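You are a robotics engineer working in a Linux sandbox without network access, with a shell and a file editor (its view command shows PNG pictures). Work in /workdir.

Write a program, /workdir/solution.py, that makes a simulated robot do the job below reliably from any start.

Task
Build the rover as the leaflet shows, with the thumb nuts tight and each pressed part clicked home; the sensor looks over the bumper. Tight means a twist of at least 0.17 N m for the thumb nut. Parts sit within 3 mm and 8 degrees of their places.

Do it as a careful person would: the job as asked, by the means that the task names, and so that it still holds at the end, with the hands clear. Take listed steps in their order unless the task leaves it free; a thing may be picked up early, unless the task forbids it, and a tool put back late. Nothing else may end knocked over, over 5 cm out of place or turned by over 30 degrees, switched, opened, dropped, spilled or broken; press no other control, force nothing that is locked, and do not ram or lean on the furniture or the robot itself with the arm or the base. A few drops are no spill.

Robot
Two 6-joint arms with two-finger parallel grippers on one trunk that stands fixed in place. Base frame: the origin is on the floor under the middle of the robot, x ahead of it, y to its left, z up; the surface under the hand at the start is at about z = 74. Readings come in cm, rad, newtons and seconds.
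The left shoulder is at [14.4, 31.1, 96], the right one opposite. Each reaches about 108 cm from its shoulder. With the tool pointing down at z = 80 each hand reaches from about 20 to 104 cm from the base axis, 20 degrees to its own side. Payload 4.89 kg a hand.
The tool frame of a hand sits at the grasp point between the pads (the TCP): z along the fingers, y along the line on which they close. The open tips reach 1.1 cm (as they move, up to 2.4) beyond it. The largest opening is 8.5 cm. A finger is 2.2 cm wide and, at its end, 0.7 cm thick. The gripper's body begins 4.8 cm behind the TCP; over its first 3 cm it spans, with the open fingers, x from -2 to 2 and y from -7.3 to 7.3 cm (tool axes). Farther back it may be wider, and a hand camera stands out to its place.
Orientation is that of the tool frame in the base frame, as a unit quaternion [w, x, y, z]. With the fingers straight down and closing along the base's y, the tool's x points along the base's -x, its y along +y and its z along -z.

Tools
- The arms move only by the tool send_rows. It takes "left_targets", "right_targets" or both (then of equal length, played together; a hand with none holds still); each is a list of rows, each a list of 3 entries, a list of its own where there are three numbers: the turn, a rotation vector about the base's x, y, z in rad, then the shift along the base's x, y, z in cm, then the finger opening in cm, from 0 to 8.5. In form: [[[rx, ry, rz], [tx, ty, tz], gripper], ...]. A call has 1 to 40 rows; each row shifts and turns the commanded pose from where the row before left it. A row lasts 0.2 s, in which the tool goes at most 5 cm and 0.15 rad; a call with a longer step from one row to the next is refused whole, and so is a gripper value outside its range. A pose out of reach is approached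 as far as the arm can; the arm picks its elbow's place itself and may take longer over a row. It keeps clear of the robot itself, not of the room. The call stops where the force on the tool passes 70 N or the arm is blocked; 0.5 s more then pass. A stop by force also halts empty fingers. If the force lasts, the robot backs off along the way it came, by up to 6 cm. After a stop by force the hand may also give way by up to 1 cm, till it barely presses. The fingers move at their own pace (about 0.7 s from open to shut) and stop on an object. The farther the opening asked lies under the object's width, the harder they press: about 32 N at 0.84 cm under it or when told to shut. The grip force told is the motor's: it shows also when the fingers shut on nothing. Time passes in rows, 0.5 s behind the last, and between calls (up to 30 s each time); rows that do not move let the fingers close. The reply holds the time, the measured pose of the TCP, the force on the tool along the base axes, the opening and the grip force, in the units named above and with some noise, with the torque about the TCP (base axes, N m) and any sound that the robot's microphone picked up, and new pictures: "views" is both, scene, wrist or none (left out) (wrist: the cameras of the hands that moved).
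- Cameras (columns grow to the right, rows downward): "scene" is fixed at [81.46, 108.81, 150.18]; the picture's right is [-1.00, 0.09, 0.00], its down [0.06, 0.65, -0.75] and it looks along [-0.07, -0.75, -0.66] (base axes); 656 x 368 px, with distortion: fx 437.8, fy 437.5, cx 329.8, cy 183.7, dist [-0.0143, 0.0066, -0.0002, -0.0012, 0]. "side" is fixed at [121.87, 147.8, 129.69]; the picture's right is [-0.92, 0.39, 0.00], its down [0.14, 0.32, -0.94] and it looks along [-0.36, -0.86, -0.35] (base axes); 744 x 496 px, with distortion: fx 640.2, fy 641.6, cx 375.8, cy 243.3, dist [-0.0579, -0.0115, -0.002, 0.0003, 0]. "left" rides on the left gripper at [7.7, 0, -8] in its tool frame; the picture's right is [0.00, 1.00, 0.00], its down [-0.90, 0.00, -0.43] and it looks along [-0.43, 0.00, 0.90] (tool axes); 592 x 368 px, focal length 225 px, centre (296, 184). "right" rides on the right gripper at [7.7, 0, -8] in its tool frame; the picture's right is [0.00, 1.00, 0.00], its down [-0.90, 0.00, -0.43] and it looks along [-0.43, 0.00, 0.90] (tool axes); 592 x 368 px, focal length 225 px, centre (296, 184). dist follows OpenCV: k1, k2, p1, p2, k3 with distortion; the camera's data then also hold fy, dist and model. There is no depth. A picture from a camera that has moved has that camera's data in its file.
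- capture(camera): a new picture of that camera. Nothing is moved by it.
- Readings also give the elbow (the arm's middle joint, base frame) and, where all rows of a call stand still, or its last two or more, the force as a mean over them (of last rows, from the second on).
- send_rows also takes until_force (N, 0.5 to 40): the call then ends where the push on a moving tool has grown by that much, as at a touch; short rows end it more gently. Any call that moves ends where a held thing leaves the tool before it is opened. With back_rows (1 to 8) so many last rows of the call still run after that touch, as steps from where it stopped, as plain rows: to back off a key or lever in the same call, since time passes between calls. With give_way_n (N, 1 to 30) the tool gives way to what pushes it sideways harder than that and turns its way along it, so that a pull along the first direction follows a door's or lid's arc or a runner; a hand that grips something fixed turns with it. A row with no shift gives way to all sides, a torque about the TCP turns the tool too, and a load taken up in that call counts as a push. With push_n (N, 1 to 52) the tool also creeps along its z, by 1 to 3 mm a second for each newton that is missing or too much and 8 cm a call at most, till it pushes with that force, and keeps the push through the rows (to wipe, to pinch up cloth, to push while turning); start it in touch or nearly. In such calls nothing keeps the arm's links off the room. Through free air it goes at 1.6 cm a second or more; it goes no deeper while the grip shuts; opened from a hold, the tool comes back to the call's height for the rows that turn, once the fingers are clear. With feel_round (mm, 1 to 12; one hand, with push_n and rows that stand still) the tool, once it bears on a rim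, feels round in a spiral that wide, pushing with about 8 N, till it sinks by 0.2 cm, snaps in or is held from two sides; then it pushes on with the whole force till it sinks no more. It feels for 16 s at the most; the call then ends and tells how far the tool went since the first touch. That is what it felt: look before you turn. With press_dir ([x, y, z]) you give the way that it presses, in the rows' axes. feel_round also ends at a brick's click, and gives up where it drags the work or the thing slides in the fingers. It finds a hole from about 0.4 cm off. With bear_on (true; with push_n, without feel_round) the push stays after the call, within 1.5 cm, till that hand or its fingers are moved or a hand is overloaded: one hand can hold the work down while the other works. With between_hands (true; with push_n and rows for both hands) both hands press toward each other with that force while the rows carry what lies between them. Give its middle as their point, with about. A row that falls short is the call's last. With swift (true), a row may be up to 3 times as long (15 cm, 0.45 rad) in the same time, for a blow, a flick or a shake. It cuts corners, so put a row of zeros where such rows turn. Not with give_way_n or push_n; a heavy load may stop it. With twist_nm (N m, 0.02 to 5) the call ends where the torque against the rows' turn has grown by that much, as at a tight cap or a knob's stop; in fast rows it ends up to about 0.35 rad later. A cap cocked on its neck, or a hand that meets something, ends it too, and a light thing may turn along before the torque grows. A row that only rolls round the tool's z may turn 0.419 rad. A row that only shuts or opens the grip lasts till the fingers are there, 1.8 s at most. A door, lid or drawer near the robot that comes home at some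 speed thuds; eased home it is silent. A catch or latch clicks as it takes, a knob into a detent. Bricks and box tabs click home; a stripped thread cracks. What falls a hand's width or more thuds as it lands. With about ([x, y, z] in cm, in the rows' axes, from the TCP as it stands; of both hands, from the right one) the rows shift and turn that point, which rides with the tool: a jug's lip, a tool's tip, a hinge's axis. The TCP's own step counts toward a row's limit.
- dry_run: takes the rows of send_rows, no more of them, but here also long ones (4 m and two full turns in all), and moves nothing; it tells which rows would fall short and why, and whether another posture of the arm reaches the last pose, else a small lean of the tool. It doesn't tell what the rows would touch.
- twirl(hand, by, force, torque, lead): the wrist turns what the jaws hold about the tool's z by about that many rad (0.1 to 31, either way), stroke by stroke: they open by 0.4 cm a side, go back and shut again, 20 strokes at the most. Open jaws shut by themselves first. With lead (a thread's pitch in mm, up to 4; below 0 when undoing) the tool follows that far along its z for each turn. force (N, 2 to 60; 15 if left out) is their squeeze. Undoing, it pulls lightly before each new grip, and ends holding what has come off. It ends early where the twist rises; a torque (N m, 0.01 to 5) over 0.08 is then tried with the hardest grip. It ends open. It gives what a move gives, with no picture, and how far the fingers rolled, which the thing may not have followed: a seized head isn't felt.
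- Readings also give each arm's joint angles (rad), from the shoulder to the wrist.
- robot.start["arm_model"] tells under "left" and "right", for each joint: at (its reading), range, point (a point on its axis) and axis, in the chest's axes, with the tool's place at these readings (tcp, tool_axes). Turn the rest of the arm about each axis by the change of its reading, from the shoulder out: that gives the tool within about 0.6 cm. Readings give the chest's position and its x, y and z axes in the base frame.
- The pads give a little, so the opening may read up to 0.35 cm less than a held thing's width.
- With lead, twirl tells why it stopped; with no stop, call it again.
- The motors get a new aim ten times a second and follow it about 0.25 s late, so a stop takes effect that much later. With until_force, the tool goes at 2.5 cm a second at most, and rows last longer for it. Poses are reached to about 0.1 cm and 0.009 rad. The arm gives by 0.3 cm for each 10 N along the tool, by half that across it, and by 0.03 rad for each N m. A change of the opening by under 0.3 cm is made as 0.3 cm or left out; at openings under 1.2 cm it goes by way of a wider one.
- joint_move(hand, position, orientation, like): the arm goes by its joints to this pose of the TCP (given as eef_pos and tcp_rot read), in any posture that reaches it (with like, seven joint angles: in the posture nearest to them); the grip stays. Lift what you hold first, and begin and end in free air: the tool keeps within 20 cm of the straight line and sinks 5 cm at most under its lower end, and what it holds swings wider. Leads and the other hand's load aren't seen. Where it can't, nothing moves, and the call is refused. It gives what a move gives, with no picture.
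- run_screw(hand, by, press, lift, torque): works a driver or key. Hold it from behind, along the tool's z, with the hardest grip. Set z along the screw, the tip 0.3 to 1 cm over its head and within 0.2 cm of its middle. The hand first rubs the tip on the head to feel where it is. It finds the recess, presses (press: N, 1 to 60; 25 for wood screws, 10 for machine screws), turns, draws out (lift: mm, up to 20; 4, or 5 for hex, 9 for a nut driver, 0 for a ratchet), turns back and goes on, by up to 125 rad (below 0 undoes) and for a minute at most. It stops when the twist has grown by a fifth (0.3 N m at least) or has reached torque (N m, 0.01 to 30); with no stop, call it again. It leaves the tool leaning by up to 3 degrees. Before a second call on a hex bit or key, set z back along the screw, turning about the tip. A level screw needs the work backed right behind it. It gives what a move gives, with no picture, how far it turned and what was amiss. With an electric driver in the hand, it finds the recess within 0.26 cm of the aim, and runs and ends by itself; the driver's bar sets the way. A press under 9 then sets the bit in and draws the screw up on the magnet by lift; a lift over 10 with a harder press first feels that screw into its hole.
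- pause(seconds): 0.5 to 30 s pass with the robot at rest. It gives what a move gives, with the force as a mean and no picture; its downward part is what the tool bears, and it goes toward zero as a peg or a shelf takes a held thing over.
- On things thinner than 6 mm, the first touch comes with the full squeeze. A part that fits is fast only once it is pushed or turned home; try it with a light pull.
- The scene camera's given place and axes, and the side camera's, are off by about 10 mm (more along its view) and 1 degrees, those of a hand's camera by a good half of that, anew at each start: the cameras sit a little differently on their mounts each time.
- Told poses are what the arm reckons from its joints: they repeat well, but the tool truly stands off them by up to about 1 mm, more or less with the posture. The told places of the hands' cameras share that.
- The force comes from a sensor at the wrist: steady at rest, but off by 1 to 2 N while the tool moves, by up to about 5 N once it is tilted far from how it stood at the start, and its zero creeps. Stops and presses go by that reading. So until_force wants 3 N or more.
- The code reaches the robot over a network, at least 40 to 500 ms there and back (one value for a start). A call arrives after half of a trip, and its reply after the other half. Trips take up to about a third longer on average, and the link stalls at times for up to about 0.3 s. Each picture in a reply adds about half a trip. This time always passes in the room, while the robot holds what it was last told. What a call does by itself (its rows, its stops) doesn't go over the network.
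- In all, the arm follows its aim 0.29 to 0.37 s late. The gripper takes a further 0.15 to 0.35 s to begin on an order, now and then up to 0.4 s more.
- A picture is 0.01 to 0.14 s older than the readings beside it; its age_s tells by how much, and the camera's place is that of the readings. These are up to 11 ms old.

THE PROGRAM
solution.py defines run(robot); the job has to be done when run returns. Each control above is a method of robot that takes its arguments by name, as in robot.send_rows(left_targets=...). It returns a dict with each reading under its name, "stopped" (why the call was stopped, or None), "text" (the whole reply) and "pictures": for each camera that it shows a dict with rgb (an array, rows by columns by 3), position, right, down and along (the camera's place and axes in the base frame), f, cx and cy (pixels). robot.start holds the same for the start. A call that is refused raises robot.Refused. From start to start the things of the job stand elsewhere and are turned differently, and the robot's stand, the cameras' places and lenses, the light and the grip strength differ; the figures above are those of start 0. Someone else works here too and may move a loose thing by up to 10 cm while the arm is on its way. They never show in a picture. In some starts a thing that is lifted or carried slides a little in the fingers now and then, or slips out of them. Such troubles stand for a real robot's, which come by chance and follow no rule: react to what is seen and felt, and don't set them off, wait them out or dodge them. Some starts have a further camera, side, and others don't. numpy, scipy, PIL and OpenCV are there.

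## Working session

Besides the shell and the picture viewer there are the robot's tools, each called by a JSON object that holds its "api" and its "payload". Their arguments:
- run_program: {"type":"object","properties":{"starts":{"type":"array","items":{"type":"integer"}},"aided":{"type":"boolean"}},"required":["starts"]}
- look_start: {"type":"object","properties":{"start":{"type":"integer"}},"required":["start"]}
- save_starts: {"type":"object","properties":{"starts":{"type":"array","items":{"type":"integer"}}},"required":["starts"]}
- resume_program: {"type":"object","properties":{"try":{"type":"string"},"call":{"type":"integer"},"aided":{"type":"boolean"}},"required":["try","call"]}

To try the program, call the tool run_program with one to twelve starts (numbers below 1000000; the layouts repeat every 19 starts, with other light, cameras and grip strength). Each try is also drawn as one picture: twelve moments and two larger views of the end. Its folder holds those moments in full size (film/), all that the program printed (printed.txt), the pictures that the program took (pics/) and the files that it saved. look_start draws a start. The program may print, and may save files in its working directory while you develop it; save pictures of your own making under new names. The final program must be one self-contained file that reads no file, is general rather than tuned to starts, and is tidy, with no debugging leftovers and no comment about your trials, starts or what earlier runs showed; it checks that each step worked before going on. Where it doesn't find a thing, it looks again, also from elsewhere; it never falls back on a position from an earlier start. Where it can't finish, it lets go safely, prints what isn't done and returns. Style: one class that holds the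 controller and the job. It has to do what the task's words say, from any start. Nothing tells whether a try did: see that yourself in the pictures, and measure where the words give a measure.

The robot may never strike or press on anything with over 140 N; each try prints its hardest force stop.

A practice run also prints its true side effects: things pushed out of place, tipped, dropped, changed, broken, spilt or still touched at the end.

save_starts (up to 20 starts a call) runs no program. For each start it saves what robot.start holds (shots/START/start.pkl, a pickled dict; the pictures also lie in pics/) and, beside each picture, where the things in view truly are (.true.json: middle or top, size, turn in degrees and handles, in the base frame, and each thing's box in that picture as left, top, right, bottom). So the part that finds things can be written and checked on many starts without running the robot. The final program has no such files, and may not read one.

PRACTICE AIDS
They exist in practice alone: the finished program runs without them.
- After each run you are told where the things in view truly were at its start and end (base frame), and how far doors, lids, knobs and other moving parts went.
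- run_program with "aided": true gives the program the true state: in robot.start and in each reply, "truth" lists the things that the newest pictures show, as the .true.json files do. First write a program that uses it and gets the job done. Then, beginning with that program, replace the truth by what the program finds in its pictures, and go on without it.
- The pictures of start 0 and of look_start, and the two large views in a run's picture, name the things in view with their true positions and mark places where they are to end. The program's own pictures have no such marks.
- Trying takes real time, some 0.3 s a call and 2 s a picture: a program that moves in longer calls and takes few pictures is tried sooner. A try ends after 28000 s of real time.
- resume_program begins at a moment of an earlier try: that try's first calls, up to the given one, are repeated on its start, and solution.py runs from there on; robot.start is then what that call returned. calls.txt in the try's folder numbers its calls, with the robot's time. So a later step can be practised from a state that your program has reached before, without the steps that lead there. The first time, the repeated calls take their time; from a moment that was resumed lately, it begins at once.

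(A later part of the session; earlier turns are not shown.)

```bash
cd /workdir; cat src/c_vision.py
```

```text
# ------------------------------------------------------------------------------------ pictures

LENS = frame((7.7, 0, -8))
LENS[:3, :3] = np.array([[0, 1, 0], [-0.9018, 0, -0.4322], [-0.4322, 0, 0.9018]]).T
TABLE_RGB = np.array([115, 152, 195])
# Each colour with its ranges of hue (degrees), saturation and brightness.
COLOUR_RANGES = (
    (BLUE, (198, 228), (0.27, 0.8), (0.27, 9)), (BLACK, (0, 360), (-1, 9), (-1, 0.33)),
    (GREY, (0, 360), (-1, 0.23), (0.33, 9)), (PAPER, (0, 360), (-1, 0.23), (0.33, 9)),
    (YELLOW, (40, 70), (0.45, 9), (0.3, 9)), (ORANGE, (9, 37), (0.42, 9), (0.25, 9)),
    (RED, (342, 368), (0.4, 9), (0.18, 9)), (GREEN, (120, 167), (0.35, 9), (0.17, 9)),
    (TEAL, (167, 196), (0.4, 9), (0.17, 9)), (PURPLE, (243, 285), (0.3, 9), (0.22, 9)),
    (WOOD, (25, 52), (0.22, 0.7), (0.22, 9)), (BRASS, (35, 110), (0.2, 9), (0.18, 9)),
    (BRASS, (0, 360), (-1, 0.25), (0.93, 9)))


def tints_of(rgb):
    """For each pixel and colour, how well they agree, from 0 to 255."""
    def band(offset, limits, softness):
        return np.uint8(255 * np.clip(0.5 + (np.ptp(limits) / 2 - abs(offset)) / softness, 0, 1))

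    level = np.arange(256) / 255
    hue, saturation, value = cv2.split(cv2.cvtColor(np.uint8(np.minimum(rgb / 1.3, 255)), cv2.COLOR_RGB2HSV_FULL))
    tints = np.zeros((PAPER + 1,) + hue.shape, np.uint8)
    for colour, hues, saturations, values in COLOUR_RANGES:
        any_hue = np.ptp(hues) == 360
        tints[colour] = np.maximum(tints[colour], np.minimum.reduce([
            cv2.LUT(hue, band(wrap(360 * level - np.mean(hues), 360) * (not any_hue), hues, 8)),
            cv2.LUT(saturation, band(level - np.mean(saturations), saturations, 0.16)),
            cv2.LUT(value, band(1.3 * level - np.mean(values), values, 0.14))]))
    return tints


def balanced(rgb):
    """The picture scaled so that the table top has its usual colour."""
    hue, saturation, value = cv2.split(cv2.cvtColor(rgb[::4, ::4], cv2.COLOR_RGB2HSV))
    table = (hue > 95) & (hue < 118) & (saturation > 50) & (value > 70)
    gain = TABLE_RGB / np.median(rgb[::4, ::4][table], axis=0) if table.sum() > 200 else 1
    return (rgb * gain).astype(np.float32)


def make_view(picture, mount, gap):
    """A hand camera's picture; mount corrects its told frame."""
    told = frame(picture['position'])
    axes = np.array([picture['right'], picture['down'], picture['along']], float).T
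    told[:3, :3] = Rotation.from_matrix(axes).as_matrix()
    rgb = balanced(np.ascontiguousarray(picture['rgb']))
    tool = told @ inverse(LENS)
    return Record(told=told, tool=tool, pose=told @ mount, focal=float(picture['f']), size=np.array(rgb.shape[1::-1]),
                  centre=np.array([picture['cx'], picture['cy']]) - 0.5, rgb=rgb, tints=tints_of(rgb),
                  opponent=rgb @ np.array([[.3, .5, -.17], [.59, -.42, -.33], [.11, -.08, .5]], np.float32),
                  fingers=Record(kind='fingers', shape=finger_shape(round(gap, 1)), pose=tool))


def project(view, points):
    seen = apply(inverse(view.pose), points)
    return seen[..., :2] / np.maximum(seen[..., 2:], 0.1) * view.focal + view.centre


def rays_of(view, pixels):
    rays = np.c_[(pixels - view.centre) / view.focal, np.ones(len(pixels))]
    return (rays / np.linalg.norm(rays, axis=1, keepdims=True)) @ view.pose[:3, :3].T


def at_height(view, pixels, z):
    rays, eye = rays_of(view, pixels), view.pose[:3, 3]
    return eye + rays * (z - eye[2]) / np.minimum(rays[:, 2:], -1e-3)


def within(view, pixels, margin):
    return ((pixels > margin) & (pixels < view.size - 1 - margin)).all(-1)


def trace(view, pixels, things):
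    """What the rays of the pixels meet first: its distance, index, solid, colour and normal."""
    rays, eye, n = rays_of(view, pixels), view.pose[:3, 3], len(pixels)
    met = Record(depth=np.full(n, np.inf), index=np.full(n, -1), solid=np.full(n, -1),
                 colour=np.full(n, BLUE), normal=np.zeros((n, 3)))
    for k, thing in enumerate(things):
        shape, axes = thing.shape, thing.pose[:3, :3]
        toward = apply(thing.pose, shape.middle) - eye
        near = np.flatnonzero(toward @ toward - (rays @ toward) ** 2 < shape.radius ** 2)
        if len(near):
            depth, solid, plane = cast(shape, (eye - thing.pose[:3, 3]) @ axes, rays[near] @ axes)
            hit = depth < met.depth[near]
            near, solid = near[hit], solid[hit]
            met.depth[near], met.index[near], met.solid[near] = depth[hit], k, solid
            met.colour[near], met.normal[near] = shape.colours[solid], shape.planes[plane[hit], :3] @ axes.T
    return met


def tint(view, colours, pixels):
    """How well (0 to 1) the pixels agree with the colours."""
    u, v = np.moveaxis(np.clip(np.rint(pixels), 0, view.size - 1).astype(int), -1, 0)
    return view.tints[colours, v, u] / 255


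# ------------------------------------------------------------------------------------ fitting by edges

def expected_edges(view, thing, others):
    """Points on the edges of the thing that the view should show, with their normals."""
    shape = thing.shape
    eye = apply(inverse(thing.pose), view.pose[:3, 3])
    facing = (shape.planes[:, :3] @ eye > shape.planes[:, 3])[shape.faces]
    rim = facing[:, 0] != facing[:, 1]
    edge = np.flatnonzero(rim | (facing.all(1) & shape.sharp))
    ends = project(view, apply(thing.pose, shape.ends[edge]))
    length = np.linalg.norm(ends[:, 1] - ends[:, 0], axis=1) + 1e-6
    run = np.cumsum(np.minimum(length, 700))
    marks = np.arange(0, run[-1], 2.5)
    k = np.searchsorted(run, marks)
    edge, share = edge[k], (run[k] - marks) / np.minimum(length[k], 700)
    points = apply(thing.pose, shape.ends[edge, 1] + share[:, None] * (shape.ends[edge, 0] - shape.ends[edge, 1]))
    pixels = project(view, points)
    normal = (ends[k, 1] - ends[k, 0])[:, ::-1] * [1, -1] / length[k, None]
    middle = project(view, apply(thing.pose, shape.middles[shape.owner[edge]]))
    normal *= np.where(((pixels - middle) * normal).sum(1) < 0, -1, 1)[:, None]
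    things = [thing, view.fingers] + [other for other in others if other is not thing]
    inner, outer = (trace(view, pixels + 0.6 * s * normal, things) for s in SIDES)
    inner_own, outer_own = ((met.index == 0) & (met.solid == shape.owner[edge]) for met in (inner, outer))
    behind = outer.depth > np.linalg.norm(points - view.pose[:3, 3], axis=1) - 0.15
    alike = inner.colour == outer.colour
    keep = (within(view, pixels, 4) & inner_own & np.where(rim[edge], behind, outer_own)
            & ~(alike & ((inner.normal * outer.normal).sum(1) > 0.6)))
    return Record(view=view, points=points[keep], pixels=pixels[keep], normal=normal[keep],
                  inner=inner.colour[keep], outer=outer.colour[keep], trust=np.where(alike[keep], 0.35, 1.0))


def search_edges(edges, reach):
    """Rate each half pixel along the normals as the place of the edge."""
    steps = np.arange(-reach - 2, reach + 2.1, 0.5)
    normal = edges.normal[:, None]
    line = edges.pixels[:, None] + steps[:, None] * normal
    profile = sum(cv2.remap(edges.view.opponent, (line + k * normal[..., ::-1] * [1, -1]).astype(np.float32), None,
                            cv2.INTER_LINEAR, borderMode=cv2.BORDER_REPLICATE) for k in (-1, 0, 1)) / 6
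    step = np.linalg.norm(profile[:, 3:-1] + profile[:, 4:] - profile[:, 1:-3] - profile[:, :-4], axis=2)
    before, here, after = step[:, :-2], step[:, 1:-1], step[:, 2:]
    peak = (here > before) & (here >= after)
    strongest = cv2.dilate(here, np.ones((1, 11), np.uint8))
    line = line[:, 3:-3]
    colours = ((0.25 + 0.75 * tint(edges.view, edges.inner[:, None], line - 2 * normal))
               * (0.5 + 0.5 * tint(edges.view, edges.outer[:, None], line + 2 * normal)))
    edges.place = steps[3:-3] + peak * 0.25 * (after - before) / np.maximum(2 * here - before - after, 1e-3)
    edges.score = peak * colours * here ** 2 / (here ** 2 + 12 ** 2) * (here / (strongest + 1e-3)) ** 0.7


def edge_gradient(edges, origin):
    """Shift of the points along their normals for a step of the frame origin and of the camera."""
    view = edges.view
    seen = apply(inverse(view.pose), edges.points)
    slant = (edges.normal * seen[:, :2]).sum(1) / seen[:, 2]
    by_camera = np.c_[edges.normal, -slant] * view.focal / seen[:, 2:]
    by_thing = by_camera @ view.pose[:3, :3].T @ origin[:3, :3]
    return np.c_[by_thing, np.cross(apply(inverse(origin), edges.points), by_thing),
                 -by_camera, -np.cross(seen, by_camera)]


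def gather_edges(thing, views, others, origin, blur):
    """The edge candidates of a thing in all views, or None where it doesn't show."""
    found = [expected_edges(view, thing, others) for view in views if in_sight(view, thing)]
    found = [edges for edges in found if len(edges.points)]
    if not found:
        return None
    for edges in found:
        search_edges(edges, max(2, round(2.5 * blur)))
        edges.gradient = edge_gradient(edges, origin)
    return Record(**{name: np.concatenate([getattr(edges, name) for edges in found])
                     for name in ('place', 'score', 'trust', 'gradient')})


def fit(things, views, others, freedom, blurs=(3, 1.5, 0.8), axes=None, calibrate=False):
    """Move the things till their edges lie on those in the views, and note each one's support.

    freedom tells how far they may be off along and about the axes (the base's if left out),
    blurs how far in pixels in each round. With calibrate the camera's mount is fitted too.
    """
    origins = [frame(apply(thing.pose, thing.shape.middle)) if axes is None else axes for thing in things]
    stiffness = (np.r_[np.tile(freedom, len(things)), calibrate * np.repeat([0.7, 0.02], 3)] + 1e-6) ** -2
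    total = np.zeros(len(stiffness))
    for blur in blurs:
        gathered = [gather_edges(thing, views, others, origin, blur) for thing, origin in zip(things, origins)]
        step = np.zeros(len(stiffness))
        for _ in range(5):
            matrix, pull = np.diag(stiffness), -stiffness * (total + step)
            for k, (thing, edges) in enumerate(zip(things, gathered)):
                thing.support = 0.0
                if edges is not None:
                    own = np.r_[6 * k:6 * k + 6, -6:0]
                    gaps = edges.place - (edges.gradient @ step[own])[:, None]
                    weights = edges.score * np.exp(-0.5 * (gaps / blur) ** 2)
                    best = np.arange(len(gaps)), weights.argmax(1)
                    weighted = edges.gradient.T * (weights[best] * edges.trust)
                    matrix[np.ix_(own, own)] += weighted @ edges.gradient
                    pull[own] += weighted @ gaps[best]
                    thing.support = np.average(weights[best], weights=edges.trust)
            step += np.linalg.solve(matrix, pull)
        total += step
        steps = [frame(*twist) for twist in step.reshape(-1, 2, 3)]
        for k, thing in enumerate(things):
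            thing.pose = origins[k] @ steps[k] @ inverse(origins[k]) @ thing.pose
            origins[k] = origins[k] @ steps[k]
        for view in views if calibrate else ():
            view.pose = view.pose @ steps[-1]


# ------------------------------------------------------------------------------------ finding by colours

# For each kind: its most telling colour, that colour's height and area, and the turn after which
# it looks the same again (0 for round things).
SIGNS = {
    'chassis': (BLACK, 2.0, 45, TURN), 'deck': (PURPLE, 2.0, 170, TURN), 'full rack': (WOOD, 0.6, 60, np.pi),
    'bumper': (RED, 1.5, 30, np.pi), 'battery': (GREEN, 1.5, 18, np.pi), 'controller': (GREY, 1.5, 22, TURN),
    'sensor': (TEAL, 1.8, 10, TURN), 'motor': (YELLOW, 1.5, 7, TURN), 'beacon': (ORANGE, 2.3, 5, 0),
    'clip': (ORANGE, 2.5, 10, np.pi), 'antenna': (BLACK, 3.5, 4, 0), 'nut': (BRASS, 0.9, 5, 0),
    'spacer': (GREY, 2.0, 5, 0), 'wheel': (BLACK, 2.8, 12, TURN)}
ON_TABLE = np.array([1, 1, 0, 0, 0, 0.3])


def pixel_box(view, thing, margin=0):
    pixels = project(view, apply(thing.pose, thing.shape.corners))
    return (np.clip(pixels.min(0) - margin, 0, view.size - 1).astype(int),
            np.clip(pixels.max(0) + margin, 0, view.size - 1).astype(int))


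def in_sight(view, thing):
    low, high = pixel_box(view, thing)
    return (high > low).all() and apply(inverse(view.pose) @ thing.pose, thing.shape.middle)[2] > 2


def covered(view, things):
    """Mask of the pixels that these things take up, with a small margin."""
    mask = np.zeros(view.size[::-1], np.uint8)
    for thing in things:
        for rings in thing.shape.rings:
            points = apply(thing.pose, rings.reshape(-1, 3))
            ahead = apply(inverse(view.pose), points)[:, 2] > 0.5
            if ahead.sum() > 2:
                cv2.fillConvexPoly(mask, cv2.convexHull(np.int32(project(view, points[ahead]))), 1)
    return cv2.dilate(mask, np.ones((5, 5), np.uint8)) > 0


def template(view, thing):
    """Points on the thing as the view should show it, with colour and weight, and points around it."""
    corners = project(view, apply(thing.pose, thing.shape.corners))
    step = max(1.0, np.sqrt(np.prod(np.ptp(corners, axis=0))) / 26)
    low, high = corners.min(0) - 3 * step, corners.max(0) + 3 * step
    grid = np.stack(np.meshgrid(*[np.arange(a, b, max(step, (b - a) / 80)) for a, b in zip(low, high)]), -1)
    pixels = grid.reshape(-1, 2)
    met = trace(view, pixels, [thing])
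    inside = met.index == 0
    mask = np.uint8(inside.reshape(grid.shape[:2]))
    around = (cv2.dilate(mask, np.ones((5, 5), np.uint8)) > cv2.dilate(mask, cv2.getStructuringElement(
        cv2.MORPH_CROSS, (3, 3)))).ravel()
    depth = np.where(inside, met.depth, np.median(met.depth[inside]) if inside.any() else 1)
    points = view.pose[:3, 3] + rays_of(view, pixels) * depth[:, None]
    colours = met.colour[inside]
    weights = np.bincount(colours)[colours] ** -0.5
    return Record(points=points[inside], colours=colours, weights=weights / max(weights.sum(), 1e-6),
                  around=points[around])


def showing(view, hidden, pixels):
    u, v = np.moveaxis(np.clip(pixels, 0, view.size - 1).astype(int), -1, 0)
    return within(view, pixels, 0) & ~hidden[v, u]


def likeness(view, hidden, pattern, shifts):
    """How much each shift of a template looks like it (at best 1), and the share of it that shows."""
    inside, around = (project(view, points + shifts[:, None]) for points in (pattern.points, pattern.around))
    weights, free = showing(view, hidden, inside) * pattern.weights, showing(view, hidden, around)
    agreement = (tint(view, pattern.colours, inside) * weights).sum(1) + 0.45 * (1 - weights.sum(1))
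    clutter = np.where(free, 1 - tint(view, BLUE, around), 0.3).sum(1) / max(len(pattern.around), 1)
    return agreement - 0.6 * clutter, weights.sum(1)


def on_table(view, hidden, place, radius):
    """Whether enough table top shows around the place."""
    ring = [[*place[:2], TABLE_HEIGHT] + radius * along(a) for a in np.arange(16) * TURN / 16]
    pixels = project(view, ring)
    shown = showing(view, hidden, pixels)
    return tint(view, BLUE, pixels[shown]).sum() > 0.4 * max(shown.sum(), 4)


def square(reach, steps):
    return np.array(list(product(*[np.linspace(-reach, reach, steps)] * 2, [0])))


def colour_patches(view, hidden, colour, height, area):
    """Where, at a height, lie the patches of a colour that could cover about this area (cm2)."""
    mask = np.uint8((cv2.blur(view.tints[colour], (3, 3)) > 140) & ~hidden)
    _, _, stats, middles = cv2.connectedComponentsWithStats(mask)
    places = at_height(view, middles[1:], TABLE_HEIGHT + height)
    away = np.linalg.norm(places - view.pose[:3, 3], axis=1)
    share = stats[1:, cv2.CC_STAT_AREA] * (away / view.focal) ** 2 / area
    return places[(away < 65) & (share > 0.15) & (share < 12)]


def best_match(view, hidden, kind, poses, reach):
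    """The thing of this kind, within reach of one of the poses, that looks most like the view."""
    shifts = square(reach, 7)
    matches = [make_thing(kind, pose) for pose in poses]
    for thing in matches:
        scores, _ = likeness(view, hidden, template(view, thing), shifts)
        thing.pose, thing.likeness = shifted(thing.pose, shifts[scores.argmax()]), scores.max()
    return max(matches, key=lambda thing: thing.likeness)


def centre_of(thing):
    return apply(thing.pose, thing.shape.middle)


def spun(pose, angle, point):
    """The pose turned about the upright line through the point."""
    return upright(*point, angle) @ frame(-np.asarray(point)) @ pose


def rate(thing, views, masks):
    """The thing's likeness over all views, the nearer ones counting more."""
    shifts = square(0.25, 3)
    total = weights = 0.0
    for view, hidden in zip(views, masks):
        if in_sight(view, thing):
            scores, shown = likeness(view, hidden, template(view, thing), shifts)
            weight = (shown[4] * 30 / distance(view.pose, thing.pose)) ** 2
            total, weights = total + weight * scores.max(), weights + weight
    return total / (weights + 0.03)


def match_near(view, hidden, kind, rest, place, known):
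    """The best fits of a thing that rests in this way near the place: one for each way round."""
    shape, period = SHAPES[kind], SIGNS[kind][3] if rest[2, 2] > 0.9 else TURN
    centred = frame(-apply(rest, shape.middle) * [1, 1, 0]) @ rest
    poses = [upright(*place[:2], TABLE_HEIGHT, yaw) @ centred for yaw in np.arange(0, max(period, 0.1), TURN / 20)]
    rough = best_match(view, hidden, kind, poses, 0.55 * shape.radius)
    if rough.likeness < 0.25:
        return
    for half_turn in np.arange(0, max(period, 0.1), np.pi):
        angles = half_turn + (np.linspace(-0.16, 0.16, 5) if period else np.zeros(1))
        thing = best_match(view, hidden, kind, [spun(rough.pose, a, centre_of(rough)) for a in angles],
                           0.15 * shape.radius)
        fit([thing], [view], known, ON_TABLE)
        yield thing


def find(kind, views, known, rests=(np.eye(4),)):
    """Things of a kind that the views show beside the known ones, the likeliest first."""
    colour, height, area, _ = SIGNS[kind]
    radius, found = SHAPES[kind].radius, []
    masks = [covered(view, known + [view.fingers]) for view in views]
    for view, hidden in zip(views, masks):
        for place in colour_patches(view, hidden, colour, height, area):
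            settled = any(np.linalg.norm(place - centre_of(f)) < 0.7 * radius and f.likeness > 0.65 for f in found)
            if settled or not on_table(view, hidden, place, radius + 1):
                continue
            for thing in [t for rest in rests for t in match_near(view, hidden, kind, rest, place, known)]:
                thing.likeness = 0.6 * rate(thing, views, masks) + 0.5 * thing.support
                found.append(thing)
    kept = []
    for thing in sorted(found, key=lambda f: -f.likeness):
        if all(np.linalg.norm(centre_of(other) - centre_of(thing)) > max(0.8 * radius, 1.5) for other in kept):
            kept.append(thing)
    return kept


def find_leaflet(views, known, near):
    """The leaflet, facing the robot: paper above a straight foot with table before and beside it."""
    widths = np.linspace(-19.5, 19.5, 9)
    face = [(x, 0.55 * z, z) for x, z in product(widths, (2, 7))]
    table = [(x, -1.5, 0) for x in widths] + [(23 * s, 1, 0) for s in SIDES]
    colours = np.repeat([PAPER, BLUE], [len(face), len(table)])
    weights = np.repeat([1, 1.5, 6], [len(face), len(widths), 2])
    masks = [covered(view, known + [view.fingers]) for view in views]
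    pose = upright(*near[:2], TABLE_HEIGHT, heading(near) - TURN / 4)
    for shifts, angles in ((square(40, 41), np.linspace(-1.5, 1.5, 25)), (square(3, 9), np.linspace(-0.15, 0.15, 9))):
        scores = np.zeros((len(angles), len(shifts)))
        for (k, angle), (view, hidden) in product(enumerate(angles), zip(views, masks)):
            pixels = project(view, apply(pose @ frame(turn=angle * Z), face + table) + shifts[:, None])
            scores[k] += ((tint(view, colours, pixels) - 0.6) * showing(view, hidden, pixels)) @ weights
        k, n = np.unravel_index(scores.argmax(), scores.shape)
        pose = shifted(pose @ frame(turn=angles[k] * Z), shifts[n])
    leaflet = make_thing('leaflet', pose)
    fit([leaflet], views, known, 2 * ON_TABLE, (8, 4, 2))
    return leaflet
```

```bash
cd /workdir; cat src/d_arm.py src/f_job.py
```

```text
# ------------------------------------------------------------------------------------ the arms

SHOULDERS = {'left': np.array([6.0, 42.0, 96.0]), 'right': np.array([6.0, -42.0, 96.0])}
UPPER_ARM, FOREARM, WRIST_OFFSET, WRIST_LINK, TOOL_LENGTH = 42.5, 39.2, 13.4, 10.0, 24.2
ARM_RADIUS = 6.0


def posture(hand, tool):
    """The arm at this tool pose: reach to spare, roll and bend of the wrist, and points along it."""
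    mirror = np.array([1, 1 if hand == 'left' else -1, 1])
    wrist = (apply(tool, -TOOL_LENGTH * Z) - SHOULDERS[hand]) * mirror
    plane = frame(turn=(heading(wrist) + np.arcsin(WRIST_OFFSET / max(np.hypot(*wrist[:2]), 20))) * Z)[:3, :3]
    wrist, axes = wrist @ plane, plane.T @ (tool[:3, :3] * np.outer(mirror, mirror))
    link = unit([-axes[2, 2], 0, axes[0, 2]])
    knee = (wrist - WRIST_LINK * link) * [1, 0, 1]
    stretch = np.linalg.norm(knee)
    bend = np.arccos(min(1, (stretch ** 2 + UPPER_ARM ** 2 - FOREARM ** 2) / (2 * stretch * UPPER_ARM)))
    elbow = UPPER_ARM * apply(frame(turn=-bend * Y), knee / stretch)
    chain = np.array([elbow, knee, wrist - WRIST_LINK * link, wrist, wrist + 9 * axes[:, 2]])
    return Record(spare=UPPER_ARM + FOREARM - stretch, askew=abs(axes[1, 2]),
                  roll=np.arctan2(link @ axes[:, 1], -link @ axes[:, 0]) * mirror[1],
                  chain=chain @ plane.T * mirror + SHOULDERS[hand])


def reachable(hand, tool, spare=0.8):
    arm = posture(hand, tool)
    return spare < arm.spare < 60 and abs(arm.roll) < 2.9 and arm.askew < 0.9


@lru_cache(maxsize=None)
def gripper_shape(gap):
    """The fingers as they are, and the body and the camera with a margin."""
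    return make_shape(*finger_solids(gap), block(BLACK, 2.1, 4.1, (-9.5, -4.8)),
                      turned(BLACK, [(-16, 4.4), (-8.5, 4.4)], sides=10), block(BLACK, (-6.2, 10.8), 2.8, (-12.5, -7.2)))


@lru_cache(maxsize=None)
def surface(kind):
    """Points all over the surface of a kind of thing."""
    shape = SHAPES[kind]
    spacing = max(0.35, shape.radius / 22)
    points = []
    for rings in shape.rings:
        rings = np.array([rings[0] * 0 + rings[0].mean(0), *rings, rings[-1] * 0 + rings[-1].mean(0)])
        for a, b, c, d in zip(*[r.reshape(-1, 3) for side in (rings[:-1], rings[1:])
                                for r in (side, np.roll(side, 1, axis=1))]):
            u, v = (np.linspace(0, 1, 2 + int(np.linalg.norm(sides, axis=1).max() / spacing))
                    for sides in ([a - b, c - d], [a - c, b - d]))
            near, far = a + np.outer(u, b - a), c + np.outer(u, d - c)
            points.append((near + v[:, None, None] * (far - near)).reshape(-1, 3))
    points = np.vstack(points)
    return points[np.unique(np.rint(points / (0.6 * spacing)), axis=0, return_index=True)[1]]


def cloud_of(things):
    return np.vstack([np.zeros((0, 3))] + [apply(thing.pose, surface(thing.kind)) for thing in things])


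def above_table(thing):
    return (thing.shape.ends[:, 0] @ thing.pose[2, :3]).min() + thing.pose[2, 3] - TABLE_HEIGHT


def clearance(hand, tool, gap, cloud, enough=1.0):
    """The room that gripper and arm keep from the table and the points, up to what is enough."""
    gripper = Record(shape=gripper_shape(round(gap, 1)), pose=tool)
    chain = posture(hand, tool).chain
    room = min(room_around(gripper, cloud, enough), chain[:, 2].min() - ARM_RADIUS - TABLE_HEIGHT,
               above_table(gripper) + 0.75 * (above_table(gripper) > 0.2))
    high = cloud[cloud[:, 2] > chain[:, 2].min() - ARM_RADIUS - enough]
    for a, b in zip(chain, chain[1:]) if len(high) else ():
        share = np.clip((high - a) @ (b - a) / ((b - a) @ (b - a)), 0, 1)
        room = min(room, np.linalg.norm(high - a - np.outer(share, b - a), axis=1).min() - ARM_RADIUS)
    return room


def route(hand, start, goal, stride):
    """Poses from start to goal, a row apart; the tool rolls the way that the wrist allows."""
    swing = turn_between(start[:3, 2], goal[:3, 2])
    roll = turn_of(inverse(frame(turn=swing) @ start) @ goal)[2]
    allowed = posture(hand, goal).roll - posture(hand, start).roll
    roll = allowed + wrap(roll - allowed)
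    count = int(np.ceil(max(distance(start, goal) / stride, np.hypot(np.linalg.norm(swing), roll) / 0.145, 1)))
    poses = []
    for share in np.arange(1, count + 1) / count:
        poses.append(frame(turn=share * swing) @ start @ frame(turn=share * roll * Z))
        poses[-1][:3, 3] = (1 - share) * start[:3, 3] + share * goal[:3, 3]
    return poses


def drawn_in(hand, tool, spare):
    """The tool moved toward the shoulder till the arm has this much reach to spare."""
    return shifted(tool, min(posture(hand, tool).spare - spare, 0) * along(outward(hand, tool[:3, 3])))


def pointing(yaw, lean=0.0):
    """The tool pointing down, but leaning toward yaw, with the camera on the far side from that."""
    return frame(turn=yaw * Z) @ frame(turn=(np.pi - lean) * Y)


def backed(tool, way):
    """The tool drawn back along its fingers."""
    return tool @ frame(-way * Z)


def vantage(point, away, yaw, lean):
    """The tool pose from which the camera sees the point, clear of the fingers, from so far away."""
    tool = pointing(yaw, lean)
    return shifted(tool, point - apply(tool @ LENS, away * unit([0, -0.15, 1])))


def outward(hand, point):
    return heading(point - SHOULDERS[hand])


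# ------------------------------------------------------------------------------------ grips

def pinch(width, middle, turns, seating=None, bites=(1.2, 0.9, 0.6, 0.3)):
    """Two faces to hold a part by: across its y axis, turned by any one of the turns.

    A bite is how far the finger tips go past the middle. The seating one is for putting the
    part in its place; a pinch without it only serves to carry the part.
    """
    return Record(width=width, frames=[frame(middle, turn) for turn in turns], seating=seating, bites=bites)


ACROSS, ENDWISE = [0 * Z], [TURN / 4 * Z]
ALL_ROUND = np.outer(np.radians(range(0, 180, 15)), Z)
PINCHES = {
    'motor': [pinch(2.4, (0.45, 0, 1.5), ACROSS, 0.3), pinch(2.4, (-1.7, 0, 1.0), ACROSS),
              pinch(6.75, (0, 0, 1.2), ENDWISE, bites=(0.7, 0.4))],
    'clip': [pinch(4.2, (0, 0, 2.3), ACROSS, 0.4), *[pinch(1.8, (0, 1.3 * s, 2.4), ENDWISE) for s in SIDES]],
    'wheel': [pinch(5.6, (0, 0, 0), ACROSS, 0.9),
              *[pinch(5.6, (x, 0, 0), np.outer(np.radians(range(-35, 36, 5)), X), bites=(0.8, 0.4))
                for x in (-0.4, 0.4)],
              pinch(1.8, (0, 0, 0), ENDWISE, bites=(0.3, -0.4, -1.0, -1.4))],
    'bumper': [pinch(2.2, (0, 0, 1.2), ACROSS, 0.7), *[pinch(2.2, (2.5 * s, 0, 1.2), ACROSS) for s in SIDES]],
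    'battery': [pinch(7.0, (0, 0, 1.4), ENDWISE, 0.35), *[pinch(3.4, (x, 0, 1.3), ACROSS) for x in (0, -1.3, 1.3)]],
    'spacer': [pinch(1.6, (0, 0, 2.4), ALL_ROUND, 0.4)],
    'deck': [pinch(1.2, (0, 0.3, 0.95), ACROSS, 0.4)],
    'nut': [pinch(2.4, (0, 0, 0.6), ALL_ROUND, 0.35)],
    'sensor': [pinch(4.2, (0, 0, 1.9), ENDWISE, 0.4), pinch(2.1, (0, -0.25, 1.8), ACROSS)],
    'controller': [pinch(4.8, (0, 0, 1.1), ACROSS, 0.6), pinch(5.6, (0, 0, 1.1), ENDWISE, 0.6)],
    'antenna': [pinch(1.45, (0, 0, 2.0), ALL_ROUND, 0.8)],
    'beacon': [pinch(2.2, (0, 0, 1.2), ALL_ROUND, 0.8)],
}


def grips_of(faces, pitch, bite):
    """Tool poses, in the part's frame, that take a pinch at a pitch about its axis, either way round."""
    reach = frame(turn=(np.pi + pitch) * Y) @ frame((bite - finger_tip(faces.width)) * Z)
    return [Record(pose=base @ reach @ frame(turn=side * Z), width=faces.width,
                   opening=min(faces.width + 1.3, 8.5), release=min(faces.width + 0.7, 8.5))
            for base in faces.frames for side in (0, np.pi)]


def lean_of(tool):
    return float(np.arccos(np.clip(-tool[2, 2], -1, 1)))


def grip_cost(tool, gap, cloud, least):
    """How awkward it is to come down into this pose; inf where it can't be done."""
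    if not all(reachable('left', backed(tool, way), 0.2) for way in (0, 4)):
        return np.inf
    arm = posture('left', tool)
    room = min(clearance('left', backed(tool, way), gap, cloud) for way in (0, 1.5, 3.5))
    return 2 * (1 - room) + 0.1 * arm.roll ** 2 + 0.6 * max(1.5 - arm.spare, 0) if room > least else np.inf


def seating_grips(thing, target, cloud):
    """The best grip to pick the thing up by, and the same as it is to be at the target; or None."""
    options = []
    alike = SIGNS[thing.kind][3] < TURN
    for faces in PINCHES[thing.kind]:
        grips = grips_of(faces, 0, faces.seating) if faces.seating and thing.pose[2, 2] > 0.98 else []
        picks = [grip_cost(thing.pose @ grip.pose, grip.opening, cloud, 0.3) for grip in grips]
        places = [grip_cost(target @ grip.pose, grip.release, cloud, 0.05) for grip in grips]
        options += [(picks[i] + places[k], grips[i], grips[k])
                    for i, k in product(range(len(grips)), repeat=2) if alike or i == k]
    cost, pick, place = min(options, key=lambda option: option[0], default=(np.inf, None, None))
    return (pick, place) if cost < np.inf else None


def carrying_grip(thing, cloud):
    """A grip, leaning as little as may be, to pick the thing up by and set it down upright."""
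    options = []
    for (rank, faces), pitch in product(enumerate(PINCHES[thing.kind]), np.radians(range(-60, 61, 5))):
        for bite in faces.bites:
            for grip in grips_of(faces, pitch, bite):
                tool = thing.pose @ grip.pose
                lean = max(lean_of(tool), abs(pitch))
                if lean < 1.1:
                    options.append((2 * lean + 0.8 * (1.2 - bite) + 0.3 * min(rank, 1), grip, tool))
    best = (np.inf, None)
    for base, grip, tool in sorted(options, key=lambda option: option[0]):
        if base >= best[0]:
            break
        cost = base + grip_cost(tool, grip.opening, cloud, 0.2)
        if cost < best[0] and above_table(Record(shape=gripper_shape(grip.width), pose=tool)) > 0.2:
            best = (cost, grip)
    return best[1]


# ------------------------------------------------------------------------------------ the job

def step(kind, base, place, entry, press=0):
    """A part's place on its base, the height at which it is still free, and the push that it needs."""
    return Record(kind=kind, base=base, place=place, entry=entry, press=press, part=None)


def leaflet_steps():
    return [
        *[step('motor', 'chassis', upright(3.975 * s, 0, 1.65, np.pi * (s < 0)), 1.3) for s in SIDES],
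        *[step('clip', 'chassis', upright(4.5 * s, 0, 1.5), 1.3, 30) for s in SIDES],
        *[step('wheel', 'chassis', upright(7.15 * s, 0, 2.85, np.pi * (s < 0)), 1.2) for s in SIDES[::-1]],
        step('bumper', 'chassis', upright(0, -7.5, 1.5), 1.2, 30),
        step('battery', 'chassis', upright(0, 4.71, 1.5), 0.8, 30),
        *[step('spacer', 'chassis', upright(x, y, 1.5), 5.45) for x, y in STUDS],
        step('deck', 'chassis', upright(0, DECK_Y, 5.1), 1.85),
        *[step('nut', 'deck', upright(x, y - DECK_Y, 0.4), 1.45) for x, y in STUDS],
        step('sensor', 'deck', upright(0, -6.5, 0.4), 0.85, 30),
        step('controller', 'deck', upright(0, 0.3, 0.4), 1.1, 30),
        step('beacon', 'deck', upright(-4.2, 5.7, 0.4), 0.95, 30),
        step('antenna', 'deck', upright(4.2, 5.7, 0.4), 0.95, 30)]


KIT = {'deck': 1, 'full rack': 1, 'bumper': 1, 'battery': 1, 'controller': 1, 'sensor': 1, 'motor': 2,
       'beacon': 1, 'clip': 2, 'antenna': 1, 'nut': 3, 'spacer': 3}
# Reach and bearing of the left hand for views of the whole table, as seen from its shoulder.
OVERVIEWS = ((74, 0.0), (57, -0.5), (78, -0.3), (62, 0.25), (52, -0.85), (42, -0.3))
LIKELY = 0.48
IN_HAND = np.array([0.3, 0.05, 0.3, 0.01, 0.1, 0.01])


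class RoverBuilder:
    """Moves the arms, keeps track of the things on the table, and works through the leaflet."""

    def __init__(self, robot):
        self.robot = robot
        self.readings = dict(robot.start)
        self.aim = {hand: self.tool(hand) for hand in SHOULDERS}
        self.opening = {hand: min(self.gap(hand), 8.5) for hand in SHOULDERS}
        self.mount = np.eye(4)
        self.things = []
        self.rover = []
        self.overviews = []
        self.held = None
        self.clicks = 0
        self.steps = leaflet_steps()

    # -------------------------------------------------------------------------------- moving

    def call(self, control, **arguments):
        reply = getattr(self.robot, control)(**arguments)
        self.readings.update(reply)
        self.clicks += 'click' in reply['text']
        return reply

    def tool(self, hand='left'):
        w, x, y, z = self.readings[f'{hand}_tcp_rot']
        return frame(self.readings[f'{hand}_eef_pos'], Rotation.from_quat([x, y, z, w]).as_rotvec())

    def gap(self, hand='left'):
        return self.readings[f'{hand}_finger_gap']

    def move(self, goal, hand='left', stride=4.5, **options):
        """Go straight to the goal; gives the reason if the arm stopped on the way."""
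        poses = [self.aim[hand]] + route(hand, self.aim[hand], goal, stride)
        rows = [[turn_of(b @ inverse(a)).tolist(), (b - a)[:3, 3].tolist(), float(self.opening[hand])]
                for a, b in zip(poses, poses[1:])]
        for first in range(0, len(rows), 40):
            stopped = self.call('send_rows', **{f'{hand}_targets': rows[first:first + 40]}, **options)['stopped']
            if stopped:
                self.aim[hand] = self.tool(hand)
                return stopped
        self.aim[hand] = goal
        return None

    def go(self, goal, hand='left', stride=4.5, **options):
        """A move that has to get through."""
        stopped = self.move(goal, hand, stride, **options)
        if stopped:
            raise RuntimeError(f'the {hand} hand was stopped: {stopped}')
        reached = self.tool(hand)
        if distance(reached, goal) > 0.15:
            self.aim[hand] = reached

    def set_fingers(self, opening, hand='left'):
        self.opening[hand] = opening
        self.move(self.aim[hand], hand)

    def obstacles(self, *but):
        return cloud_of([thing for thing in self.things if not any(thing is other for other in (self.held, *but))])

    def room(self, tool, cloud, hand='left', enough=1.2):
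        """The room that the hand and its load would have at this pose."""
        room = clearance(hand, tool, max(self.gap(hand), self.opening[hand]), cloud, enough)
        if self.held and hand == 'left':
            load = Record(shape=self.held.shape, pose=tool @ self.held.in_hand)
            room = min(room, room_around(load, cloud, enough), above_table(load))
        return room

    def way_to(self, goal, hand='left'):
        """Corners of a free way to the goal, or None."""
        start, cloud = self.aim[hand], self.obstacles()
        least = min(self.room(end, cloud, hand) for end in (start, goal)) - 0.1
        for height, spare in ((0, 0), (85, 2), (89, 3), (95, 5), (95, 15), (105, 12), (108, 25)):
            corners = [drawn_in(hand, shifted(end, max(height - end[2, 3], 0) * Z), spare)
                       for end in (start, goal) if height] + [goal]
            poses = [pose for a, b in zip([start] + corners, corners) for pose in route(hand, a, b, 1.5)]
            if all(reachable(hand, pose, 0.1) and self.room(pose, cloud, hand) > least for pose in poses):
                return corners
        return None

    def travel(self, goal, hand='left'):
        corners = self.way_to(goal, hand)
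        if corners is None:
            raise RuntimeError(f'the {hand} hand has no free way')
        for corner in corners:
            if not np.allclose(corner, self.aim[hand], atol=0.01):
                self.go(corner, hand)

    # -------------------------------------------------------------------------------- looking

    def look(self):
        picture = self.call('capture', camera='left')['pictures']['left']
        view = make_view(picture, self.mount, self.gap())
        if self.held:
            self.held.pose = view.tool @ self.held.in_hand
        return view

    def look_at(self, point, away, turn=0.0, lean=0.0):
        """A view of the point from the first free place near the wanted one, or None."""
        cloud = self.obstacles()
        for farther, more, aside in product((0, 4, 10), (0, 0.3, 0.6), (0, -0.4, 0.4)):
            tool = vantage(point, away + farther, outward('left', point) + turn + aside, lean + more)
            if reachable('left', tool) and self.room(tool, cloud, enough=2.5) > 2 and self.way_to(tool):
                self.travel(tool)
                return self.look()
        return None

    def overview(self, reach, bearing):
        self.travel(shifted(pointing(bearing - 0.4), SHOULDERS['left'] + reach * along(bearing) + 11 * Z))
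        return self.look()

    def all_of(self, kind):
        return [thing for thing in self.things if thing.kind == kind]

    def calibrate(self, views, blurs):
        """Fit the place of the camera on the hand together with all things known."""
        fit(self.things, views, self.things, ON_TABLE, blurs, calibrate=True)
        self.mount = inverse(views[0].told) @ views[0].pose

    def take_stock(self, kind, count, views):
        """Find so many things of a kind, taking further views of the table while some are missing."""
        rests = [frame(DECK_RISER * Z)] if kind == 'deck' else [np.eye(4)]
        while True:
            found = [thing for thing in find(kind, views, self.things, rests) if thing.likeness > LIKELY]
            if len(found) >= count:
                self.things += found[:count]
                return
            if len(self.overviews) == len(OVERVIEWS):
                raise RuntimeError(f'no {kind} was found')
            self.overviews.append(self.overview(*OVERVIEWS[len(self.overviews)]))
            views.append(self.overviews[-1])

    def survey(self):
        """Find everything on the table."""
        self.go(shifted(pointing(0.0), SHOULDERS['right'] + [36, 2, 12]), 'right')
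        self.set_fingers(8.5)
        self.overviews = [self.overview(*place) for place in OVERVIEWS[:2]]
        views = list(self.overviews)
        self.take_stock('chassis', 1, views)
        self.rover = self.things[:1]
        centre = apply(self.rover[0].pose, 1.5 * Z)
        self.things.append(find_leaflet(views, self.things, centre))
        for turn, lean in ((-1.6, 0.2), (-0.2, -0.15), (0.3, 0.5), (1.8, 0.2)):
            views += filter(None, [self.look_at(centre, 21, turn, lean)])
        self.calibrate(views, (10, 6, 3, 2))
        for kind, count in KIT.items():
            self.take_stock(kind, count, views)
            if kind == 'bumper':
                self.calibrate(views, (4, 2, 1))
        rack = self.all_of('full rack')[0]
        rack.kind, rack.shape = 'rack', SHAPES['rack']
        self.things += [make_thing('wheel', rack.pose @ frame(slot)) for slot in RACK_SLOTS]
        views += filter(None, [self.look_at(centre_of(rack), 22, turn, 0.3) for turn in (-0.7, 0.5)])
        for wheel in self.all_of('wheel'):
            self.face_cap(wheel, views[-2:])
        self.calibrate(views, (3, 2, 1, 0.8))

    def face_cap(self, wheel, views):
        """Settle which way round a wheel stands."""
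        ways = [make_thing('wheel', wheel.pose @ frame(turn=turn * Z)) for turn in (0, np.pi)]
        others = self.others(wheel)
        fit(ways, views, others, ON_TABLE)
        masks = [covered(view, [view.fingers]) for view in views]
        wheel.pose = max(ways, key=lambda way: rate(way, views, masks)).pose

    def others(self, thing):
        return [other for other in self.things if other is not thing]

    def shows(self, thing, view, freedom=ON_TABLE):
        """Whether the view shows the thing about where it should be; if so, its pose is refined."""
        trial, others = make_thing(thing.kind, thing.pose), self.others(thing)
        fit([trial], [view], others, freedom, (5, 2.5, 1.2, 0.8))
        if trial.support < 0.3:
            return False
        thing.pose = trial.pose
        return True

    def find_again(self, thing, view=None):
        """Search for a part that isn't where it was: in this view, around its last place, then all over."""
        last, others = centre_of(thing), self.others(thing)
        last[2] = TABLE_HEIGHT + 1
        sights = [lambda: view] + [lambda turn=turn: self.look_at(last, 27, turn) for turn in (0, 1.2, -1.2)]
        sights += [lambda place=place: self.overview(*place) for place in OVERVIEWS]
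        views = []
        for sight in sights:
            views += filter(None, [sight()])
            found = find(thing.kind, views[-3:], others, [frame(DECK_RISER * Z)] if thing.kind == 'deck' else [np.eye(4)])
            if found and found[0].likeness > LIKELY:
                thing.pose = found[0].pose
                return
        raise RuntimeError(f'the {thing.kind} was not found again')

    def track_rover(self, views, base):
        """Refit the chassis or the deck, and with it all that is fitted to the rover."""
        before = base.pose
        fit([base], views, self.things, 0.3 * ON_TABLE, (3, 1.5, 0.8))
        for part in self.rover:
            if part is not base:
                part.pose = base.pose @ inverse(before) @ part.pose

    def measure_load(self, view):
        """Refit the held part in the fingers."""
        fit([self.held], [view], self.things, IN_HAND, (5, 2.5, 1.2, 0.8), axes=view.tool)
        self.held.in_hand = inverse(view.tool) @ self.held.pose

    # -------------------------------------------------------------------------------- handling

    def pick(self, part, grip):
        """Take the part up by this grip; False if it has turned out to be elsewhere."""
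        planned = part.pose
        self.opening['left'] = grip.opening
        self.travel(backed(planned @ grip.pose, 4.5))
        view = self.look()
        if not self.shows(part, view):
            self.find_again(part, view)
        if distance(part.pose, planned) > 0.6 or np.linalg.norm(turn_of(inverse(planned) @ part.pose)) > 0.15:
            return False
        tool = part.pose @ grip.pose
        self.go(backed(tool, 3.5))
        self.go(tool, stride=0.5, until_force=8)
        self.set_fingers(max(grip.width - 1.2, 0))
        if abs(self.gap() - grip.width + 0.1) > 0.4:
            raise RuntimeError(f'the fingers missed the {part.kind}')
        self.held, part.in_hand = part, inverse(self.tool()) @ part.pose
        part.in_hand[1, 3] = inverse(grip.pose)[1, 3]
        self.go(shifted(tool, 3 * Z), stride=1.0)
        return True

    def let_go(self, opening):
        """Open the fingers and draw back."""
        part, self.held = self.held, None
        part.pose = self.tool() @ part.in_hand
        self.set_fingers(opening)
        self.go(backed(self.tool(), 4.5), stride=1.5)

    def free_places(self, near):
        """Spots of bare table that the upright hand reaches, the nearest first."""
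        spots = SHOULDERS['left'] * [1, 1, 0] + TABLE_HEIGHT * Z + square(86, 58)
        reach = np.linalg.norm(spots[:, :2] - SHOULDERS['left'][:2], axis=1)
        spots = spots[(reach > 45) & (reach < 86)]
        around = spots[:, None] + square(4.5, 4)
        bare = np.zeros(around.shape[:2], bool)
        for view in self.overviews:
            pixels = project(view, around)
            bare |= within(view, pixels, 0) & (tint(view, BLUE, pixels) > 0.5)
        cloud = self.obstacles()
        spots = [spot for spot in spots[bare.all(1)] if np.linalg.norm((cloud - spot)[:, :2], axis=1).min() > 6]
        return sorted(spots, key=lambda spot: np.linalg.norm(spot - near))

    def set_down_nearer(self, grip, target):
        """Put the held part on the table where it can be taken up straight from above."""
        part, cloud = self.held, self.obstacles()
        if part.kind == 'wheel':
            closing = part.in_hand[1, :3] if grip.width > 3 else np.cross(X, part.in_hand[2, :3])
            closing = closing * np.sign(closing[1])
            part.in_hand = part.in_hand @ frame(turn=np.arctan2(closing[2], closing[1]) * X)
        self.measure_load(self.look())
        height = -part.shape.corners[0, 2]
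        for spot in self.free_places(part.pose[:3, 3])[:12]:
            options = []
            for yaw in np.arange(12) * TURN / 12:
                rest = upright(*spot[:2], TABLE_HEIGHT + height, yaw)
                cost = grip_cost(rest @ inverse(part.in_hand), grip.release, cloud, 0.5)
                options += [(cost, rest)] if cost < np.inf else []
            for _, rest in sorted(options, key=lambda option: option[0]):
                tool = rest @ inverse(part.in_hand)
                if seating_grips(make_thing(part.kind, rest), target, cloud) and self.way_to(shifted(tool, 2 * Z)):
                    self.travel(shifted(tool, 2 * Z))
                    self.measure_load(self.look())
                    tool = rest @ inverse(part.in_hand)
                    self.go(shifted(tool, 0.8 * Z))
                    self.move(shifted(tool, -0.3 * Z), stride=0.1, until_force=3.5)
                    self.let_go(grip.opening)
                    part.pose = rest
                    return
        raise RuntimeError(f'there is no room to set the {part.kind} down')

    def fetch(self, part, target):
        """Get the part into the hand, gripped so that it can go to the target; gives the grip."""
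        for _ in range(6):
            cloud = self.obstacles(part)
            grips = seating_grips(part, target, cloud)
            grip = grips[0] if grips else carrying_grip(part, cloud)
            if grip is None:
                raise RuntimeError(f'the {part.kind} is out of reach')
            if self.pick(part, grip):
                if grips:
                    part.in_hand = part.in_hand @ grip.pose @ inverse(grips[1].pose)
                    return grips[1]
                self.set_down_nearer(grip, target)
        raise RuntimeError(f'the {part.kind} could not be taken up')

    # -------------------------------------------------------------------------------- assembling

    def target(self, step):
        return self.all_of(step.base)[0].pose @ step.place

    def line_up(self, step, offset):
        """Hold the part exactly at this offset from its place; gives the tool pose for the place."""
        part = self.held
        self.travel(shifted(self.target(step) @ inverse(part.in_hand), offset + 1.5 * Z))
        self.go(shifted(self.aim['left'], -1.5 * Z), stride=0.5)
        for _ in range(2):
            view = self.look()
            self.measure_load(view)
            self.track_rover([view], self.all_of(step.base)[0])
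            tool = self.target(step) @ inverse(part.in_hand)
            self.go(shifted(tool, offset), stride=0.5)
        return tool

    def lower_into_place(self, step):
        tool = self.line_up(step, (step.entry + 0.5) * Z)
        self.move(shifted(tool, -0.3 * Z), stride=0.15, until_force=5)
        self.look()
        if step.press:
            self.move(shifted(tool, -1.3 * Z), stride=0.1, until_force=step.press)
            self.look()

    def inspect(self, step):
        part = step.part
        views = [self.look()]
        self.track_rover(views, self.all_of(step.base)[0])
        part.pose = self.target(step)
        fit([part], views, self.things, np.array([0.3, 0.3, 0.3, 0.1, 0.1, 0.1]))
        self.rover.append(part)

    def install(self, step):
        loose = [part for part in self.all_of(step.kind) if not any(part is other for other in self.rover)]
        step.part = part = min(loose, key=lambda part: np.linalg.norm(part.pose[:3, 3] - SHOULDERS['left']))
        grip = self.fetch(part, self.target(step))
        self.lower_into_place(step)
        self.let_go(grip.release)
        self.inspect(step)

    def build(self):
        self.survey()
        for step in self.steps:
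            self.install(step)


def run(robot):
    RoverBuilder(robot).build()
```

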